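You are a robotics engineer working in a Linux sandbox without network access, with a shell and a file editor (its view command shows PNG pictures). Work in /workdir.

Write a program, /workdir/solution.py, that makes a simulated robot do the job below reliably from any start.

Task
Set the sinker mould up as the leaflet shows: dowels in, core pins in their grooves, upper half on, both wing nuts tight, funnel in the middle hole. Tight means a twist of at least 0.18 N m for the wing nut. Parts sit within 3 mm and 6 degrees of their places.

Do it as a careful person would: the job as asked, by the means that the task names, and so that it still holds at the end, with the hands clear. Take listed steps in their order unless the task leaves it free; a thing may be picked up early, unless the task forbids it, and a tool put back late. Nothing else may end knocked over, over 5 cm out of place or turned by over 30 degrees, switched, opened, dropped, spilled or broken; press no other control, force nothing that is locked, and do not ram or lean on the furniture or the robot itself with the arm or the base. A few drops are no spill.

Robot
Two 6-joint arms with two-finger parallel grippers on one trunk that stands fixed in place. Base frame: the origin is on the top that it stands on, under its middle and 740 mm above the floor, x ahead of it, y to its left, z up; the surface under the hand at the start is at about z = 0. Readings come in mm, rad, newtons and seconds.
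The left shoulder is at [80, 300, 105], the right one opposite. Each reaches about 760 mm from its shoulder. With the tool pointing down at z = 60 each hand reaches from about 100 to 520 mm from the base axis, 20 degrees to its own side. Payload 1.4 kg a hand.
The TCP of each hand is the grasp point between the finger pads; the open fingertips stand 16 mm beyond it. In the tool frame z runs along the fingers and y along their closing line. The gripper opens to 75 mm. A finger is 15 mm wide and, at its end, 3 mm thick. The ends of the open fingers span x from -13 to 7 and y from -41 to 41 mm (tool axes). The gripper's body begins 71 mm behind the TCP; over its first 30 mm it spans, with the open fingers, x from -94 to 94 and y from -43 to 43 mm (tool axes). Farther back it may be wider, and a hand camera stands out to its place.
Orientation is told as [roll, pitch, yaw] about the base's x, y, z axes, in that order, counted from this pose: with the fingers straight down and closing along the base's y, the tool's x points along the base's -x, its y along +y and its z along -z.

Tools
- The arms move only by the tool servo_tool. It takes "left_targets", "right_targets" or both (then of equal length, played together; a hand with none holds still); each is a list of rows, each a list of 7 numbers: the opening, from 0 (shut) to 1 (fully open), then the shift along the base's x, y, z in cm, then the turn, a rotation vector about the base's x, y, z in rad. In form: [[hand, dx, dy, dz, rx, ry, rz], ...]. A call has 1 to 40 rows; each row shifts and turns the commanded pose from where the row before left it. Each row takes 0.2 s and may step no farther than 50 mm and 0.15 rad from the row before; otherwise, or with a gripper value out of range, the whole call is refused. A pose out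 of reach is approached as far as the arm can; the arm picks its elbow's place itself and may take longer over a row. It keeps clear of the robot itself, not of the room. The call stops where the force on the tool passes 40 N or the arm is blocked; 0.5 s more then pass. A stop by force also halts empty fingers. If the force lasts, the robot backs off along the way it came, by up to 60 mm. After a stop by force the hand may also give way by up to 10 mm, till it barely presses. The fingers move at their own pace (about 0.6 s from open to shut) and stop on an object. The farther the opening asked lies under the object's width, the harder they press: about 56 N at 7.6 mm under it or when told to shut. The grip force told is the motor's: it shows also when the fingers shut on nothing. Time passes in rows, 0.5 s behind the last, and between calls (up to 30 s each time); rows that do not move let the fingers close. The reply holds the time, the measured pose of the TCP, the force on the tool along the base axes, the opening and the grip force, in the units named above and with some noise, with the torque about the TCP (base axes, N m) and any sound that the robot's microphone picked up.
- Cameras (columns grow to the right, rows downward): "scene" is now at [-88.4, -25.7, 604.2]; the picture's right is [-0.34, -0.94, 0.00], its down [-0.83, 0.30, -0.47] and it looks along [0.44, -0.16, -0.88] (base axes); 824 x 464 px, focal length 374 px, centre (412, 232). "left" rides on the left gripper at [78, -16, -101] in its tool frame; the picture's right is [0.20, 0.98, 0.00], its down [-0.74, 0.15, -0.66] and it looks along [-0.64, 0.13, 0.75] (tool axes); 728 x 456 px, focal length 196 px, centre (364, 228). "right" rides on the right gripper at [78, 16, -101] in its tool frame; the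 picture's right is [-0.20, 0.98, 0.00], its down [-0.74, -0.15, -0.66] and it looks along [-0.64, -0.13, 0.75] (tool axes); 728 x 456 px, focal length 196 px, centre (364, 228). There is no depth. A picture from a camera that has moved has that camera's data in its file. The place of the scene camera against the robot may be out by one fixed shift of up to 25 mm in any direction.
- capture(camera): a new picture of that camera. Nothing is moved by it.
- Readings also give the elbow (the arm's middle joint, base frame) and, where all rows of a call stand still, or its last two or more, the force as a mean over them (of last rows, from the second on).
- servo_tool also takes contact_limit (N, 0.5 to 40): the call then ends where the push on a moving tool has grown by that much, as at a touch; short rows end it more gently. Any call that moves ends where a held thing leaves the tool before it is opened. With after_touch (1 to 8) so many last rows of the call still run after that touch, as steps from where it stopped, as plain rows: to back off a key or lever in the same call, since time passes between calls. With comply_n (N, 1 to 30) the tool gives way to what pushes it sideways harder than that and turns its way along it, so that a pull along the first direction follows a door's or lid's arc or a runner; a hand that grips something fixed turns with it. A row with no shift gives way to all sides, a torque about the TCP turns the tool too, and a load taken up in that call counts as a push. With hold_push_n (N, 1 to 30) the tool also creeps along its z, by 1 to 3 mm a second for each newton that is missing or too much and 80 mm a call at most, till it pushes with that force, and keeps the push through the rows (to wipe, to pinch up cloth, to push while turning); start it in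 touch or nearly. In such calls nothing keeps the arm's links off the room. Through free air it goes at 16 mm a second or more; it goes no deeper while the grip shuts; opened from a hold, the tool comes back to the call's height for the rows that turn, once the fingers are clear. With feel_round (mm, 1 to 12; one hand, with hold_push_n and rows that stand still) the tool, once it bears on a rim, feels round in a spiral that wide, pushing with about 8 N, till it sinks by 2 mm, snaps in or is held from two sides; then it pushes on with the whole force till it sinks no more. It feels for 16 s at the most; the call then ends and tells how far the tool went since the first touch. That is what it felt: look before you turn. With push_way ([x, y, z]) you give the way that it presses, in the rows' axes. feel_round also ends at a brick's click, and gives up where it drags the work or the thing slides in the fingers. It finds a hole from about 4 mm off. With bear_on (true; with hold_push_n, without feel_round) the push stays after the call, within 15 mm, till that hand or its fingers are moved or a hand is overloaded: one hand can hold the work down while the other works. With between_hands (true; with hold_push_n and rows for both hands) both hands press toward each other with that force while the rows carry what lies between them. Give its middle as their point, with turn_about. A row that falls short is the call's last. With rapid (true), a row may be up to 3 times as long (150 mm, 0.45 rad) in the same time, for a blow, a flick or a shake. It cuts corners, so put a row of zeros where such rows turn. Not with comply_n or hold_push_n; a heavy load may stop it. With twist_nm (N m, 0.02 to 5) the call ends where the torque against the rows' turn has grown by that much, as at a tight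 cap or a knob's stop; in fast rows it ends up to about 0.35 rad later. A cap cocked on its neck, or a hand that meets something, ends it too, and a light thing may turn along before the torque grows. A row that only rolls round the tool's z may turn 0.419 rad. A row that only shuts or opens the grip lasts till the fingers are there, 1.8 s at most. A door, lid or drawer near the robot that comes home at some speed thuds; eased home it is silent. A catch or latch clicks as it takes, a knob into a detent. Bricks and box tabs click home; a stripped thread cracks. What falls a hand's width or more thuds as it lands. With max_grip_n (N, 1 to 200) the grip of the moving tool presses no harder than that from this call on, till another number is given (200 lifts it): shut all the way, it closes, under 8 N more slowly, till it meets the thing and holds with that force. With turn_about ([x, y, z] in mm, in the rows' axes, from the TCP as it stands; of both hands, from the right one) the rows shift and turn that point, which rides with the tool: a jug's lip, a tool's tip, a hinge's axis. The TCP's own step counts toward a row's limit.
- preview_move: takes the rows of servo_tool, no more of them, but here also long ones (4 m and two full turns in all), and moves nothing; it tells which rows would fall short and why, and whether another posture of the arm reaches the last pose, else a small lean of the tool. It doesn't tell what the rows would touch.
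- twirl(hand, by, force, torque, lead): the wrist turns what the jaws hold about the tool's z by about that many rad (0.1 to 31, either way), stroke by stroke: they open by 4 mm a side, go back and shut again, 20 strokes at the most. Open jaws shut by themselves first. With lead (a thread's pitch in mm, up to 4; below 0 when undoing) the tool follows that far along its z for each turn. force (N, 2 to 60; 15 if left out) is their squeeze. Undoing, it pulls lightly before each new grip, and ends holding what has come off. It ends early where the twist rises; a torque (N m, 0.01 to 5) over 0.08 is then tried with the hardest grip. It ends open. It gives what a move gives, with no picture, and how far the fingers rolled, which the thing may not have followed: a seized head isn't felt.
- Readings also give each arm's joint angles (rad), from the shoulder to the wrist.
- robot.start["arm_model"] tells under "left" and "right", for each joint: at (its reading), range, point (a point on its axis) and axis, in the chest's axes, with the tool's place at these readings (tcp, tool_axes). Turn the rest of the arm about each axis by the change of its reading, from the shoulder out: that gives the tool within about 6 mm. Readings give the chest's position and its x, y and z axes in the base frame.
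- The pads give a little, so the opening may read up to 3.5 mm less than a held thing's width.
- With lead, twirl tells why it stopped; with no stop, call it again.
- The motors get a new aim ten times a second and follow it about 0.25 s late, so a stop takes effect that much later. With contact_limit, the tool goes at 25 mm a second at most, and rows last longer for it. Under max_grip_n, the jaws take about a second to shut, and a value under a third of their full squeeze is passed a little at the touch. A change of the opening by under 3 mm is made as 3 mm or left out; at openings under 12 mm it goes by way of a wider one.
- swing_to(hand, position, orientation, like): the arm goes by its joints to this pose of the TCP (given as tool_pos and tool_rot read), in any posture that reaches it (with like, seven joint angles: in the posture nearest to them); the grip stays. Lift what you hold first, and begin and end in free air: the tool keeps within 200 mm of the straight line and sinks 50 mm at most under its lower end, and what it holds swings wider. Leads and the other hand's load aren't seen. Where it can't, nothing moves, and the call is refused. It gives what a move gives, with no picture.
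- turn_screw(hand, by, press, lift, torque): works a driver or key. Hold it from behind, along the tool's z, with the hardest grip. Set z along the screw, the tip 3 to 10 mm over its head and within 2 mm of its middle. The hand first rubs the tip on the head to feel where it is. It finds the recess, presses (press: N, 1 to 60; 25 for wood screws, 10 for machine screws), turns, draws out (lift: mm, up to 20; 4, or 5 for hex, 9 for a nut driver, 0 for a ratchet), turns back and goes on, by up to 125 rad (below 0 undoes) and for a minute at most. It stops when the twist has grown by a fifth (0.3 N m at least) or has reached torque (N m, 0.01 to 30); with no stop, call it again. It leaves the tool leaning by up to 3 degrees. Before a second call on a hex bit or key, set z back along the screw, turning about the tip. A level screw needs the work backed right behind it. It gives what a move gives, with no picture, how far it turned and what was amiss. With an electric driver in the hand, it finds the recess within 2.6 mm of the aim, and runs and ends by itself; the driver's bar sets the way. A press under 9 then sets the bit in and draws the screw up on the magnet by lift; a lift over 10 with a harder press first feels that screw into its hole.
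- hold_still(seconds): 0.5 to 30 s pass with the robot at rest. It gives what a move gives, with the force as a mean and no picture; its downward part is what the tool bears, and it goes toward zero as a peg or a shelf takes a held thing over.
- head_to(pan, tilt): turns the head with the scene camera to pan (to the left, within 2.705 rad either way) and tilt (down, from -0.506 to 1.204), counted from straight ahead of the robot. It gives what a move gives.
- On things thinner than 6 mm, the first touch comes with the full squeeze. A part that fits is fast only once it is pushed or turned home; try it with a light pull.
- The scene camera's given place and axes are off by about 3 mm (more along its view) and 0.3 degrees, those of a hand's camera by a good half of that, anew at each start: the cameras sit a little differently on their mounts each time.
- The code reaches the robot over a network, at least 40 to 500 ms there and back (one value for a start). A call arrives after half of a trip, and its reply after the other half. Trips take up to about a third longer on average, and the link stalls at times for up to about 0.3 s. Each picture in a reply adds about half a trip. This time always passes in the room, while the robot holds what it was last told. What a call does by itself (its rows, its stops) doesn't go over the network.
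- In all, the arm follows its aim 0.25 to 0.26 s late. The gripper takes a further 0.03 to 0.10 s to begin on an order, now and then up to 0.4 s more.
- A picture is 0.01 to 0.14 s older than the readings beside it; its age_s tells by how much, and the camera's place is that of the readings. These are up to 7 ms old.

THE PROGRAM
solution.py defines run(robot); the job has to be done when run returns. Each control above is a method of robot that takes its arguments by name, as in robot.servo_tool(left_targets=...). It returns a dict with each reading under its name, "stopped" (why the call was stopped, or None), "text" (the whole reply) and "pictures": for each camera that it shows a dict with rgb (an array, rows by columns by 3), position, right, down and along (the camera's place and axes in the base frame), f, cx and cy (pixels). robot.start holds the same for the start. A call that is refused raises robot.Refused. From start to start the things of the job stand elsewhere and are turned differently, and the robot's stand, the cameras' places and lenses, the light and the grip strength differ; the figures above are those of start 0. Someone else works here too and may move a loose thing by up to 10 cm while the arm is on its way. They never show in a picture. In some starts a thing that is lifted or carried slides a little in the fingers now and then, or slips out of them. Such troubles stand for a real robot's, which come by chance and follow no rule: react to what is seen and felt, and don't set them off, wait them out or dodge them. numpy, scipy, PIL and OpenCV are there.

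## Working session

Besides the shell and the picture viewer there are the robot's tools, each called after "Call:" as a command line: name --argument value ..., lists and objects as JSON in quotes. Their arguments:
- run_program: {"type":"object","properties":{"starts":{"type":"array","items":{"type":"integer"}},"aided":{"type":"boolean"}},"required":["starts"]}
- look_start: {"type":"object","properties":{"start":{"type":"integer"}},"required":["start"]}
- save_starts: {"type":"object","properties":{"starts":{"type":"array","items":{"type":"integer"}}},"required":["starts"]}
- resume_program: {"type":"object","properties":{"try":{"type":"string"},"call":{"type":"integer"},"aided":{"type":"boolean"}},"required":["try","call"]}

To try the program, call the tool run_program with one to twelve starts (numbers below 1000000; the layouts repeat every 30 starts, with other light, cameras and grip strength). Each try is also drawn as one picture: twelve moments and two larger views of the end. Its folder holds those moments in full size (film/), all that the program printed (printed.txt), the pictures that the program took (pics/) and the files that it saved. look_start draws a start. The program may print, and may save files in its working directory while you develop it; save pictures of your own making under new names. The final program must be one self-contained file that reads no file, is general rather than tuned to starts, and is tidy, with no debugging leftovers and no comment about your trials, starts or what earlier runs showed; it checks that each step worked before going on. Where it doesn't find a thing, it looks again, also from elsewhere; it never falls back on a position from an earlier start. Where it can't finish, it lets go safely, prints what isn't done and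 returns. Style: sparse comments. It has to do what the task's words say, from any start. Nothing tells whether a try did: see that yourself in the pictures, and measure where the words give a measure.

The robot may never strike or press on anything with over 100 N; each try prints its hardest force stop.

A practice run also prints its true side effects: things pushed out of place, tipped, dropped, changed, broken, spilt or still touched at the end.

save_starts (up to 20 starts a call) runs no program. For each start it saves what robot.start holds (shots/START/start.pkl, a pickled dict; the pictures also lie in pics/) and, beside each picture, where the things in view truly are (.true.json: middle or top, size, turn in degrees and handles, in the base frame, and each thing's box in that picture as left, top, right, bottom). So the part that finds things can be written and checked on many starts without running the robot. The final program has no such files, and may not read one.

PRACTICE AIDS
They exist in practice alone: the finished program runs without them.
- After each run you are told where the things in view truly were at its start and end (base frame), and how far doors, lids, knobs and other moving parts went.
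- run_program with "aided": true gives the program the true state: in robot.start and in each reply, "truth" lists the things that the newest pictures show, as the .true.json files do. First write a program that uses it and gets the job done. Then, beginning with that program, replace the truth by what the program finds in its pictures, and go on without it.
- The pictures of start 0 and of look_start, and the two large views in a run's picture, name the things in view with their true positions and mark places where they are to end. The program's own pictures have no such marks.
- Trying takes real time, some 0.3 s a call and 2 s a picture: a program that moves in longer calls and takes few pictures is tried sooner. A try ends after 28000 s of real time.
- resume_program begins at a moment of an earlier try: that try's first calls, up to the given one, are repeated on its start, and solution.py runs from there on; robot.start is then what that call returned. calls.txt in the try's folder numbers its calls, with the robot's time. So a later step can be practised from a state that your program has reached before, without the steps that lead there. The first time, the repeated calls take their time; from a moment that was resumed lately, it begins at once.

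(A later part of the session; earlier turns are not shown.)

```bash
cd /workdir && ls src && wc -l src/* && cat mk.sh && cat src/a_kin.py src/b_view.py
```

```text
a_kin.py
b_view.py
c_board.py
d_parts.py
e_find.py
f_hand.py
g_bench.py
h_plan.py
i_eyes.py
j_skill.py
  161 src/a_kin.py
  225 src/b_view.py
   52 src/c_board.py
  135 src/d_parts.py
  207 src/e_find.py
  198 src/f_hand.py
  195 src/g_bench.py
  196 src/h_plan.py
  109 src/i_eyes.py
  124 src/j_skill.py
 1602 total
#!/bin/bash
cd /workdir; cat src/[a-y]_*.py "$@" > solution.py; python3 -m py_compile solution.py
"""Sets up the sinker mould: dowels, core pins, upper half, wing nuts, funnel."""
import copy

import cv2
import numpy as np
from scipy.spatial import ConvexHull
from scipy.spatial.transform import Rotation

X, Y, Z = np.eye(3)
DOWN = np.diag([-1.0, 1.0, -1.0])
JOINTS = [0, 1, 3, 4, 5, 6]


class Trouble(Exception):
    pass


class NoWay(Trouble):
    pass


# ---------------------------------------------------------------- poses (single or stacked 4 x 4, in mm)

def vec(*a):
    return np.array(a, float)


def norm(v):
    return np.linalg.norm(v, axis=-1)


def unit(v):
    return np.asarray(v, float) / (norm(v)[..., None] + 1e-12)


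def rot(w):
    w = np.asarray(w, float)
    if w.ndim == 1:
        return cv2.Rodrigues(w)[0]
    return Rotation.from_rotvec(w.reshape(-1, 3)).as_matrix().reshape(w.shape + (3,))


def about(axis, angle):
    return rot(np.multiply.outer(angle, axis))


def rotvec(R):
    return Rotation.from_matrix(R[..., :3, :3]).as_rotvec()


def pose(R=np.eye(3), p=(0, 0, 0)):
    T = np.zeros(np.broadcast_shapes(np.shape(R)[:-2], np.shape(p)[:-1]) + (4, 4))
    T[..., :3, :3], T[..., :3, 3], T[..., 3, 3] = R, p, 1
    return T


def inv(T):
    R = np.swapaxes(T[..., :3, :3], -1, -2)
    return pose(R, -(R @ T[..., :3, 3:])[..., 0])


def apply(T, P):
    P = np.asarray(P, float)
    shift = T[..., :3, 3] if P.ndim == 1 else T[..., None, :3, 3]
    return P @ np.swapaxes(T[..., :3, :3], -1, -2) + shift


def shifted(T, d):
    return pose(T[..., :3, :3], T[..., :3, 3] + d)


def nudged(T, e):
    """T shifted by e[:3] and turned about its own origin by e[3:], both in the outer axes."""
    return pose(rot(e[..., 3:6]) @ T[..., :3, :3], T[..., :3, 3] + e[..., :3])


def gap_to(A, B):
    """The nudge that takes pose A to pose B."""
    return np.concatenate([B[..., :3, 3] - A[..., :3, 3], rotvec(B @ inv(A))], -1)


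def swing(a, b):
    """The shortest turn that takes direction a to direction b."""
    return rot(unit(np.cross(a, b)) * np.arccos(np.clip(a @ b, -1, 1)))


def wrap(a, period=2 * np.pi):
    return (a + period / 2) % period - period / 2


def circle(n):
    return np.arange(n) * 2 * np.pi / n


def grid(*axes):
    return np.stack(np.meshgrid(*axes, indexing='ij'), -1).reshape(-1, len(axes)).astype(float)


def hand_pose(p, yaw=0.0, pitch=0.0):
    """Fingers down, then pitched about the closing line and turned about the vertical."""
    return pose(about(Z, yaw) @ about(Y, pitch) @ DOWN, p)


class Chain:
    """Kinematics of one arm: base turn, three parallel joints, wrist bend, wrist roll."""

    def __init__(self, model, chest):
        self.at = np.array(model['at'])[JOINTS]
        self.lo, self.hi = np.array(model['range'])[JOINTS].T
        self.point = apply(chest, np.array(model['point'])[JOINTS])
        self.axis = unit(np.array(model['axis'])[JOINTS]) @ chest[:3, :3].T
        self.tool = chest @ pose(Rotation.from_matrix(np.array(model['tool_axes']).T).as_matrix(), model['tcp'])
        straight = vec(0, 0, np.pi / 2, 0, np.pi / 2, 0)
        links = self.links(straight)
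        self.point = np.array([apply(L, p) for L, p in zip(links, self.point)])
        self.axis = np.array([L[:3, :3] @ a for L, a in zip(links, self.axis)])
        self.tool, self.at = links[-1] @ self.tool, straight
        self.wrist = vec(self.point[4, 0], self.point[0, 1], self.point[5, 2])
        self.wrist_in_tool = apply(inv(self.tool), self.wrist)

    def links(self, q):
        T, out = np.eye(4), []
        for k, (a, p) in enumerate(zip(self.axis, self.point)):
            R = about(a, q[..., k] - self.at[k])
            T = T @ pose(R, p - R @ p)
            out.append(T)
        return out

    def fk(self, q):
        return self.links(q)[-1] @ self.tool

    def jacobian(self, q):
        links = self.links(q)
        tcp = (links[-1] @ self.tool)[:3, 3]
        axes = np.array([L[:3, :3] @ a for L, a in zip(links, self.axis)])
        points = np.array([apply(L, p) for L, p in zip(links, self.point)])
        return np.vstack([np.cross(axes, tcp - points).T, axes.T])

    def ik(self, T):
        """Elbow-up joint angles for a tool pose; beyond the arm's length the elbow comes out straight."""
        w = apply(T, self.wrist_in_tool) - self.point[0]
        turn = np.arctan2(w[..., 1], w[..., 0])
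        R = about(Z, -turn) @ T[..., :3, :3]
        pitch = wrap(np.arctan2(-R[..., 2, 2], R[..., 0, 2]))
        bend = np.arcsin(np.clip(R[..., 1, 2], -1, 1))
        rest = np.swapaxes(about(Y, pitch) @ about(Z, bend) @ self.tool[:3, :3], -1, -2) @ R
        roll = np.arctan2(rest[..., 1, 0], rest[..., 0, 0])
        w = np.stack([norm(w[..., :2]), 0 * turn, w[..., 2]], -1) + self.point[0]
        d = w - about(Y, pitch) @ (self.wrist - self.point[3]) - self.point[1]
        upper, fore = self.point[2] - self.point[1], self.point[3] - self.point[2]
        a, b, c = (norm(v[..., ::2]) for v in (upper, fore, d))
        elbow = np.arccos(np.clip((c * c - a * a - b * b) / (2 * a * b), -1, 1))
        lean = np.arctan2(d[..., 0], d[..., 2]) - np.arctan2(b * np.sin(elbow), a + b * np.cos(elbow))
        q2 = lean - np.arctan2(upper[0], upper[2])
        q3 = lean + elbow - np.arctan2(fore[0], fore[2]) - q2
        return self.at + np.stack([turn * self.axis[0, 2], q2, q3, pitch - q2 - q3, bend * self.axis[4, 2],
                                   roll * np.sign(self.axis[5] @ self.tool[:3, 2])], -1)

    def margin(self, q):
        """How far (rad) the tightest joint is from its end; below 0 out of reach."""
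        return np.minimum(np.minimum(q - self.lo, self.hi - q).min(-1), q[..., 2] - 0.55)


# Colour steps (inside minus outside) that mark each kind of edge.
BRIGHT, DARK = vec(0.2, 0.4, 0.4), vec(-0.33, -0.33, -0.33)
METAL_ON_MAT, WOOD_ON_MAT, MAT_ON_WOOD, DARK_ON_MAT = vec(-0.3, 0.5, 0.6), vec(-0.3, 1.2, 0), vec(0.8, -1.6, 0.8), vec(-1, 0.5, 0)
MAT_COLOUR = vec(125, 72, 56)

# A finger in the tool frame, level by level: z, its thickness, and x of the edge away from the camera.
FINGER = vec((14.6, 2.1, -7.0), (6.6, 3.6, -14.5), (-1.4, 5.1, -20.7), (-9.4, 6.3, -25.9), (-17.4, 9.0, -31.2),
             (-27.4, 13.3, -37.8), (-37.4, 17.4, -66.0), (-47.4, 21.6, -90.0), (-66.0, 25.0, -94.0))
FINGER_FRONT, PAD_GIVE = 6.55, 0.6


class Edges:
    """Points on edges with their tangents, outward directions and colour steps."""

    def __init__(self, rows=()):
        self.rows = np.array(rows, float).reshape(-1, 15)

    def __add__(self, other):
        return Edges(np.vstack([self.rows, other.rows]))

    def __getitem__(self, keep):
        return Edges(self.rows[keep])

    point = property(lambda self: self.rows[:, 0:3])
    tangent = property(lambda self: self.rows[:, 3:6])
    outward = property(lambda self: self.rows[:, 6:9])
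    step = property(lambda self: self.rows[:, 9:12])
    facing = property(lambda self: self.rows[:, 12:15])

    def moved(self, T):
        rows = self.rows.copy()
        rows[:, :3] = apply(T, self.point)
        for k in (3, 6, 12):
            rows[:, k:k + 3] = rows[:, k:k + 3] @ T[:3, :3].T
        return Edges(rows)


def line(a, b, outward, step, n, facing=(0, 0, 0)):
    a, b = vec(*a), vec(*b)
    return Edges([[*(a + (b - a) * (i + 0.5) / n), *unit(b - a), *outward, *step, *facing] for i in range(n)])


def rectangle(x0, x1, y0, y1, z, step, n, facing=0):
    """With facing 1 (-1) an edge counts only while its side face is seen (hidden)."""
    sides = [((x0, y0, z), (x0, y1, z), -X, n[1]), ((x1, y0, z), (x1, y1, z), X, n[1]),
             ((x0, y0, z), (x1, y0, z), -Y, n[0]), ((x0, y1, z), (x1, y1, z), Y, n[0])]
    return sum((line(a, b, out, step, k, out * facing) for a, b, out, k in sides), Edges())


def ellipse(centre, rx, ry, step, n=12, skip=2.0):
    rows = []
    for t in (np.arange(n) + 0.5) * 2 * np.pi / n:
        c, s = np.cos(t), np.sin(t)
        if abs(c) < skip:
            rows.append([*(vec(*centre) + (rx * c, ry * s, 0)), *unit((-rx * s, ry * c, 0)),
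                         *unit((ry * c, rx * s, 0)), *step, 0, 0, 0])
    return Edges(rows)


def box(x0, x1, y0, y1, z0, z1, T=np.eye(4)):
    return T @ pose(p=((x0 + x1) / 2, (y0 + y1) / 2, (z0 + z1) / 2)), vec(x1 - x0, y1 - y0, z1 - z0) / 2


def blocked(eye, P, boxes):
    """Which points lie behind one of the boxes."""
    out = np.zeros(len(P), bool)
    for T, half in boxes:
        B = inv(T)
        o, d = apply(B, eye), (P - eye) @ B[:3, :3].T + 1e-9
        t0, t1 = (0.6 - half - o) / d, (half - 0.6 - o) / d
        near, far = np.minimum(t0, t1).max(1), np.maximum(t0, t1).min(1)
        out |= (near < far) & (near < 1) & (far > 0)
    return out


def camera_pose(picture):
    R = np.array([picture['right'], picture['down'], picture['along']]).T
    return pose(Rotation.from_matrix(R).as_matrix(), picture['position'])


def sample(image, uv):
    flat = uv.reshape(-1, uv.shape[-2], 2).astype(np.float32)
    out = cv2.remap(image, flat[..., 0], flat[..., 1], cv2.INTER_LINEAR, borderMode=cv2.BORDER_REPLICATE)
    return out.reshape(uv.shape[:-1] + image.shape[2:])


class View:
    """A picture together with the pose T of its camera."""

    def __init__(self, picture, T):
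        self.picture, self.rgb = picture, cv2.GaussianBlur(picture['rgb'].astype(np.float32), (0, 0), 0.6)
        self.f, self.centre = picture['f'], vec(picture['cx'] - 0.5, picture['cy'])
        self.size = vec(*self.rgb.shape[1::-1])
        self.T, self.tool, self.maps, self.whole = T, None, {}, self
        self.hidden = np.zeros(self.rgb.shape[:2], np.uint8)

    def project(self, P, T=None):
        Q = apply(inv(self.T if T is None else T), P)
        return self.f * Q[..., :2] / np.maximum(Q[..., 2:], 1e-3) + self.centre

    def rays(self, uv):
        d = (np.asarray(uv, float) - self.centre) / self.f
        return np.concatenate([d, np.ones_like(d[..., :1])], -1) @ self.T[:3, :3].T

    def on_plane(self, uv, z):
        d = self.rays(uv)
        return self.T[:3, 3] + d * (z - self.T[2, 3]) / np.minimum(d[..., 2:], -1e-3)

    def shows(self, P, border=3):
        uv = self.project(P)
        ok = np.all((uv > border) & (uv < self.size - 1 - border), axis=-1)
        ij = np.clip(uv, 0, self.size - 1).astype(int)
        return ok & (self.hidden[ij[..., 1], ij[..., 0]] == 0)

    def balance(self, spots, gains):
        """Scale the colours so that the mat has its own at these spots; with few in view, keep the old gains."""
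        spots = spots[self.shows(spots)]
        if len(spots) > 60:
            colours = sample(self.rgb, self.project(spots))
            gains = MAT_COLOUR / np.median(colours[colours[:, 0] >= np.median(colours[:, 0]) * 0.85], axis=0)
        self.rgb *= np.float32(gains)
        return gains

    def fill(self, mask, P, value=1):
        Q = apply(inv(self.T), P)
        if (Q[:, 2] > 8).sum() >= 3:
            hull = cv2.convexHull(np.round(self.project(P[Q[:, 2] > 8]) * 16).astype(np.int32))
            cv2.fillConvexPoly(mask, hull, value, shift=4)

    def hide_hand(self, tool, gap):
        self.tool, self.gap = tool, gap
        for s in (1, -1):
            for levels in (FINGER[:4], FINGER[3:6], FINGER[5:]):
                corners = [(x, s * (gap / 2 + PAD_GIVE + y), z) for z, thick, back in levels
                           for x, y in ((FINGER_FRONT, 0), (FINGER_FRONT, thick + max(0, -z - 30) / 8), (back, 0))]
                self.fill(self.hidden, apply(tool, corners))
        self.fill(self.hidden, apply(tool, [(x, y, z) for x in (-60, 12) for y in (-56, 56) for z in (-62, -200)]))
        self.hidden = cv2.dilate(self.hidden, np.ones((4, 4), np.uint8))

    def visible(self, edges, boxes=()):
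        eye = self.T[:3, 3]
        keep = self.shows(edges.point) & (np.sum((eye - edges.point) * edges.facing, 1) >= 0)
        edges = edges[keep]
        return edges[~blocked(eye, edges.point, boxes)]

    def match(self, edges, reach, least=2.5, image=None):
        """Look across each edge for its colour step: gives points, image normals and found pixels."""
        uv = self.project(edges.point)
        along = self.project(edges.point + 0.2 * edges.tangent) - uv
        along /= np.linalg.norm(along, axis=1, keepdims=True) + 1e-9
        normal = along[:, ::-1] * (1, -1)
        side = np.sum((self.project(edges.point + 0.2 * edges.outward) - uv) * normal, 1)
        normal *= np.where(side < 0, -1, 1)[:, None]
        if not len(uv):
            return edges.point, normal, uv
        s = np.arange(-reach - 1.5, reach + 1.6, 0.5)
        grid = uv[:, None] + s[:, None] * normal[:, None]
        image = self.rgb if image is None else image
        profile = sum(sample(image, grid + k * along[:, None]) for k in (-1, 0, 1)) / 3
        level = np.einsum('nsc,nc->ns', profile, edges.step) if profile.ndim == 3 else profile
        response, s = level[:, :-4] - level[:, 4:], s[2:-2]
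        peak = (response[:, 1:-1] >= response[:, :-2]) & (response[:, 1:-1] > response[:, 2:])
        score = np.where(peak, np.minimum(response[:, 1:-1], 12 * least), 0) * np.exp(-(s[1:-1] / (reach + 1)) ** 2)
        k, i = score.argmax(1) + 1, np.arange(len(uv))
        a, b, c = response[i, k - 1], response[i, k], response[i, k + 1]
        found = uv + (s[k] + 0.25 * (a - c) / np.minimum(a - 2 * b + c, -1e-6))[:, None] * normal
        ij = np.clip(found, 0, self.size - 1).astype(int)
        ok = (score.max(1) > 0) & (b > least) & (self.hidden[ij[:, 1], ij[:, 0]] == 0)
        return edges.point[ok], normal[ok], found[ok]

    def misfit(self, P, normal, found, about):
        """Pixel errors, and their change when the points are nudged about a centre."""
        Q = apply(inv(self.T), P)
        r = np.sum((self.f * Q[:, :2] / Q[:, 2:] + self.centre - found) * normal, 1)
        g = self.f / Q[:, 2:] * np.c_[normal, -np.sum(normal * Q[:, :2], 1) / Q[:, 2]] @ self.T[:3, :3].T
        return r, np.c_[g, np.cross(P - about, g)]


def robust_step(r, J, scale, info, offset, noise=0.7):
    """One weighted Gauss-Newton step with a prior of the given information, now off by offset."""
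    w = np.maximum(1 - (r / scale) ** 2, 0) ** 2 / noise ** 2
    H = (J.T * w) @ J
    return -np.linalg.solve(H + info, (J.T * w) @ r + info @ offset), H


def register(view, edges, boxes, sigma=(4, 0.02), reaches=(7, 4, 2.5, 1.5)):
    """Move the view's camera till the edges fit. Gives the share that fits and the information."""
    start, info = view.T, np.diag(np.repeat(sigma, 3) ** -2.0)
    for reach in reaches:
        seen = view.visible(edges, boxes)
        found = view.match(seen, reach)
        for scale in (1.5, 1.0, 0.7, 0.7):
            r, J = view.misfit(*found, view.T[:3, 3])
            e, H = robust_step(r, -J, max(scale * reach, 1.3), info, gap_to(start, view.T))
            view.T = nudged(view.T, e)
    good = int(np.sum(np.abs(r) < 1))
    return good, len(seen.rows), H


def search(view, edges, boxes, shift, turn, enough=0.8):
    """Register from many starting guesses and keep the best."""
    start, best = view.T, (-1, view.T)
    ways = [np.zeros(3), *np.eye(3), *-np.eye(3)]
    for e in (np.r_[shift * a, turn * b] for b in ways for a in ways):
        view.T = nudged(start, e)
        good, seen, _ = register(view, edges, boxes, (max(shift, 3), max(turn, 0.01)), (14, 9, 6, 4, 2.5, 1.5))
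        if good > best[0]:
            best = (good, view.T)
        if good > 150 and good > enough * seen:
            break
    view.T = best[1]
    return register(view, edges, boxes, (10, 0.05), (3, 2, 1.5))


def finger_edges(gap):
    edges, y = Edges(), gap / 2 + PAD_GIVE
    for s in (1, -1):
        for k, ((z0, t0, b0), (z1, t1, b1)) in enumerate(zip(FINGER[:7], FINGER[1:8])):
            edges += line((FINGER_FRONT, s * (y + t0), z0), (FINGER_FRONT, s * (y + t1), z1), s * Y, DARK, 5)
            if k < 5:
                edges += line((b0, s * y, z0), (b1, s * y, z1), -X, DARK, 5)
        edges += line((FINGER_FRONT, s * (y + 0.3), 14.6), (FINGER_FRONT, s * (y + 1.7), 14.6), Z, DARK, 3)
    return edges
```

```bash
cd /workdir && cat src/c_board.py src/d_parts.py
```

```text
# The casting board's own frame: origin on the table under its middle, x away from the robot, y to the left.
BOARD_TOP, MOULD_TOP, UPPER_TOP, STUD_TOP, MOULD_X = 14.0, 52.0, 70.0, 84.0, -60.0
DOWEL_HOLES = [vec(MOULD_X - 16 * s, 68 * s) for s in (-1, 1)]
STUDS = [vec(MOULD_X, 85 * s) for s in (-1, 1)]
GROOVES = [-49.5, -16.5, 16.5, 49.5]
PIN_RESTS = [(x, y) for x in (-73, 42) for y in (160, 210)]
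UPPER_REST = pose(p=(65, 0, 30))
UPPER_SEAT = pose(p=(MOULD_X, 0, MOULD_TOP + 9))


def board_edges():
    edges = rectangle(-147, 147, -262, 262, 13.5, MAT_ON_WOOD, (50, 90))
    edges += rectangle(-125.9, -22.5, -117.4, 117.4, 29.7, DARK_ON_MAT, (20, 40), -1)
    edges += rectangle(-125.9, -22.5, -117.4, 117.4, 13.5, DARK_ON_MAT, (20, 40), 1)
    edges += rectangle(50, 100, -210, -160, 25.9, WOOD_ON_MAT, (12, 12))
    edges += ellipse((75, -185, 25.9), 8.5, 8.5, -WOOD_ON_MAT)
    edges += rectangle(-105, -65, -235, -145, 24, WOOD_ON_MAT, (10, 22))
    for y in (-165, -215):
        edges += ellipse((-85, y, 24), 6.6, 6.6, -WOOD_ON_MAT)
    for y in (-66, 66):
        edges += rectangle(30, 100, y - 3, y + 3, 21, WOOD_ON_MAT, (20, 0), -1)
    for y in (-165, -232):
        edges += ellipse((-5, y, 21.5), 3.2, 3.2, WOOD_ON_MAT, 8)
    return edges


def mould_edges():
    edges = rectangle(MOULD_X - 28.2, MOULD_X + 28.2, -99.2, 99.2, MOULD_TOP, BRIGHT, (14, 44))
    for y in GROOVES:
        edges += ellipse((-62, y, MOULD_TOP), 16.4, 9.3, DARK, 24, 0.9)
    return edges


def upper_edges():
    edges = rectangle(-28.2, 28.2, -99.2, 99.2, 9, METAL_ON_MAT, (14, 44)) + ellipse((0, 0, 9), 8.1, 8.1, DARK)
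    for s in (1, -1):
        edges += ellipse((-16 * s, 68 * s, 9), 6.1, 6.1, DARK) + ellipse((0, 85 * s, 9), 4.3, 4.3, DARK)
    return edges


def fixture_boxes():
    boxes = [box(-150, 150, -265, 265, -20, BOARD_TOP), box(-126, -22, -118, 118, 0, 29.7),
             box(MOULD_X - 28, MOULD_X + 28, -99, 99, 0, MOULD_TOP), box(-122, -116, -64, 64, 0, 45),
             box(MOULD_X - 14, MOULD_X + 14, -116, 116, 0, 41),
             box(50, 100, -210, -160, 0, 25.9), box(-105, -65, -235, -145, 0, 24)]
    boxes += [box(x - 4, x + 4, y - 4, y + 4, MOULD_TOP, STUD_TOP) for x, y in STUDS]
    for x, y in PIN_RESTS:
        boxes += [box(x - 39, x - 33, y - 10.5, y + 10.5, 0, 28), box(x + 27.5, x + 33.5, y - 6, y + 6, 0, 28)]
    boxes += [box(30, 100, y - 3, y + 3, 0, 21) for y in (-66, 66)]
    return boxes + [box(-8, -2, y - 3, y + 3, 0, 21.5) for y in (-165, -232)]


# ---------------------------------------------------------------- the loose parts; each has its axis along z

def lathe(*profile, n=20):
    return np.array([(r * np.cos(t), r * np.sin(t), z) for r, z in profile for t in circle(n)])


def skin(piece, step):
    """Points about a step apart on a convex piece."""
    faces = ConvexHull(piece).equations
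    P = grid(*(np.linspace(a, b, int((b - a) / step) + 2) for a, b in zip(piece.min(0), piece.max(0))))
    height = P @ faces[:, :3].T + faces[:, 3]
    face, height = faces[height.argmax(1), :3], height.max(1)
    return (P - height[:, None] * face)[abs(height) < 0.45 * step]


def resting(pieces, up):
    """The pose in which a part lies on z = 0 with this direction of its own upward."""
    R = about(Y, np.pi) if up[2] < -0.99 else swing(unit(up), Z)
    return pose(R, (0, 0, -(np.vstack(pieces) @ R.T)[:, 2].min()))


def degrees(first, last, step):
    return np.radians(np.arange(first, last + step / 2, step))


def grips(anchor, closing, width, leans, pads, cost=0.0):
    """Tool poses in a part's frame, with a point (x, z) of the pad at the anchor, leaning about the closing line."""
    return [(pose(swing(Y, closing) @ about(Y, lean) @ DOWN, anchor) @ pose(p=(-x, 0, -z)), width, cost + extra)
            for lean in leans for x, z, extra in pads]


class Kind:
    """Convex pieces, resting poses, symmetries and grips of one sort of part."""

    def __init__(self, name, colour, pieces, ups, spins, force, holds, ends=1):
        self.name, self.colour, self.pieces, self.force = name, colour, pieces, force
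        self.mistaken = ('grey', 'dark', 'blue') if colour in ('grey', 'dark') else (colour,)
        self.points = np.vstack(pieces)
        self.radius = norm(self.points).max()
        self.cloud = np.vstack([skin(piece, 4 + self.radius / 10) for piece in pieces])
        self.rests = [resting(pieces, vec(*up)) for up in ups]
        self.round, self.sure = spins > 2, 0.55
        self.alike = np.array([pose(about(X, a) @ about(Z, b)) for a in circle(ends) for b in circle(spins)])
        self.grips, self.widths, self.costs = (np.array(column) for column in zip(*holds))


PADS = [(0, 7, 0.0), (0, 9.5, 0.3), (1.5, 10, 0.5), (-1.5, 10, 0.5), (2, 11.5, 1.2), (-2, 11.5, 1.2)]
ALL_ROUND = degrees(-180, 172.5, 7.5)
WING = vec((6.5, -9), (13, -6.5), (19.5, 1.5), (19.5, 4), (17.5, 9.5), (14.5, 10.5), (10, 8.5), (6.5, 1.5))

DOWEL = Kind('dowel', 'grey', [lathe((5, -14), (6, -13), (6, 13), (5, 14))], [(0, 0, 1), (1, 0, 0)], 24, 60,
             grips((0, 0, 6.5), Y, 12, degrees(-90, 90, 7.5), PADS) +
             grips((0, 0, 9), Y, 12, degrees(-90, 90, 7.5), PADS, 0.4), ends=2)
FUNNEL = Kind('funnel', 'dark', [lathe((6.8, -19), (7.9, -11)), lathe((10.2, -11), (18.3, 7.5), (18.8, 19), n=32)],
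              [(0, 0, 1), (0.906, 0, 0.423), (0, 0, -1)], 24, 25, grips((0, 0, 13), Y, 37.5, ALL_ROUND, PADS[:1]))
NUT = Kind('wing nut', 'brass', [lathe((7.8, -10.5), (6.3, 1.5))] +
           [np.array([(s * x, y, z) for x, z in WING for y in (-1.5, 1.5)]) for s in (1, -1)],
           [(0, 0, 1), (0, 1, 0), (0, 0, -1)], 2, 25,
           grips((0, 0, 3.5), X, 39, ALL_ROUND, PADS))
PIN = Kind('core pin', 'blue', [lathe((6, -41.5), (7, -40.5), (7, -13.5)), lathe((6, -13.5), (6, -7.5)),
                                lathe((2.5, -7.5), (2.5, 41.5), n=12)], [(0.998, 0, -0.06)], 36, 60,
           grips((0, 0, -23), Y, 14, np.r_[degrees(-130, -50, 10), degrees(50, 130, 10)], [(0, 9, 0), (0, 11, 0.3)]))
UPPER = Kind('upper half', 'grey', [grid((-28, 28), (-99, 99), (-9, 9))], [(0, 0, 1)], 2, 200,
             grips((0, 0, 4), X, 56, degrees(-30, 30, 7.5), [(0, 11, 0)]))


class Part:
    def __init__(self, kind, T):
        self.kind, self.T, self.done, self.views = kind, T, False, []

    @property
    def place(self):
        return self.T[:3, 3]


# ---------------------------------------------------------------- what the hands must keep clear of

def hand_cloud(gap):
    """Points on the hand's surface, in the tool frame."""
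    points = []
    for z in (14, 9, 4, -2, -8, -14, -20, -27, -34, -41, -48, -56):
        thick, back = (np.interp(-z, -FINGER[:, 0], FINGER[:, k]) for k in (1, 2))
        for x in np.linspace(7, back, int((7 - back) / (4 if z > 0 else 8)) + 2):
            outer = gap / 2 + 1.2 + thick * np.interp(x, (back, 0), (0.6, 1))
            points += [(x, s * y, z) for s in (1, -1) for y in (gap / 2, outer)]
    body = grid(np.linspace(-94, 12, 9), np.linspace(-56, 56, 9), [-62])
    rails = grid((-94, -44, 12), (-57, 0, 57), (-80, -105))
    camera = grid((20, 35, 50, 65, 80, 97), (-29, -15, 0, 15, 29), (-97, -120))
    wrist = lathe((42, -130), (45, -165), (80, -185), (80, -215), n=12) - 44 * X
    return np.vstack([points, body, rails, camera, wrist])


class Relief:
    """The height of everything on the table, also widened by several radii."""

    RADII, REACH = (0, 2, 4, 7, 11, 16), vec(450, 650)

    def __init__(self, solids, leaflet):
        height = np.zeros((2 * self.REACH).astype(int), np.float32)
        for P in sorted(solids, key=lambda P: P[:, 2].max()):
            hull = cv2.convexHull(np.round((P[:, :2] + self.REACH)[:, ::-1] * 4).astype(np.int32))
            cv2.fillConvexPoly(height, hull, float(max(P[:, 2].max(), 0)), shift=2)
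        if leaflet is not None:
            x, y = np.indices(height.shape, np.float32) - np.float32(self.REACH + leaflet[:2, 3])[:, None, None]
            deep, across = x * leaflet[0, 0] + y * leaflet[1, 0], x * leaflet[0, 1] + y * leaflet[1, 1]
            sheet = np.where((deep > -3) & (abs(across) < 215), np.minimum(deep * 1.45 + 10, 270), 0)
            height = np.maximum(height, sheet.astype(np.float32))
        self.maps = [height]
        for k in range(self.RADII[-1]):
            height = cv2.dilate(height, cv2.getStructuringElement((cv2.MORPH_CROSS, cv2.MORPH_RECT)[k % 2], (3, 3)))
            if k + 1 in self.RADII:
                self.maps.append(height)

    def cell(self, P):
        i, j = (np.clip(P[..., k] + self.REACH[k] + 0.5, 0, 2 * self.REACH[k] - 1).astype(np.int32) for k in (0, 1))
        return i * self.maps[0].shape[1] + j

    def height(self, P, radius=0):
        return self.maps[self.RADII.index(radius)].take(self.cell(P))

    def headroom(self, T, cloud, radii):
        """For each radius, the cloud's least height over what lies that near; more is asked far from the TCP."""
        out = np.zeros((len(radii), len(T)))
        for k in range(0, len(T), 500):
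            P = apply(T[k:k + 500].astype(np.float32), cloud)
            cell, z = self.cell(P), P[..., 2] - 0.05 * np.maximum(norm(cloud) - 45, 0)
            out[:, k:k + 500] = [np.min(z - self.maps[self.RADII.index(r)].take(cell), -1) for r in radii]
        return out


def corners(solid):
    T, half = solid
    return apply(T, grid((-1, 1), (-1, 1), (-1, 1)) * half)
```

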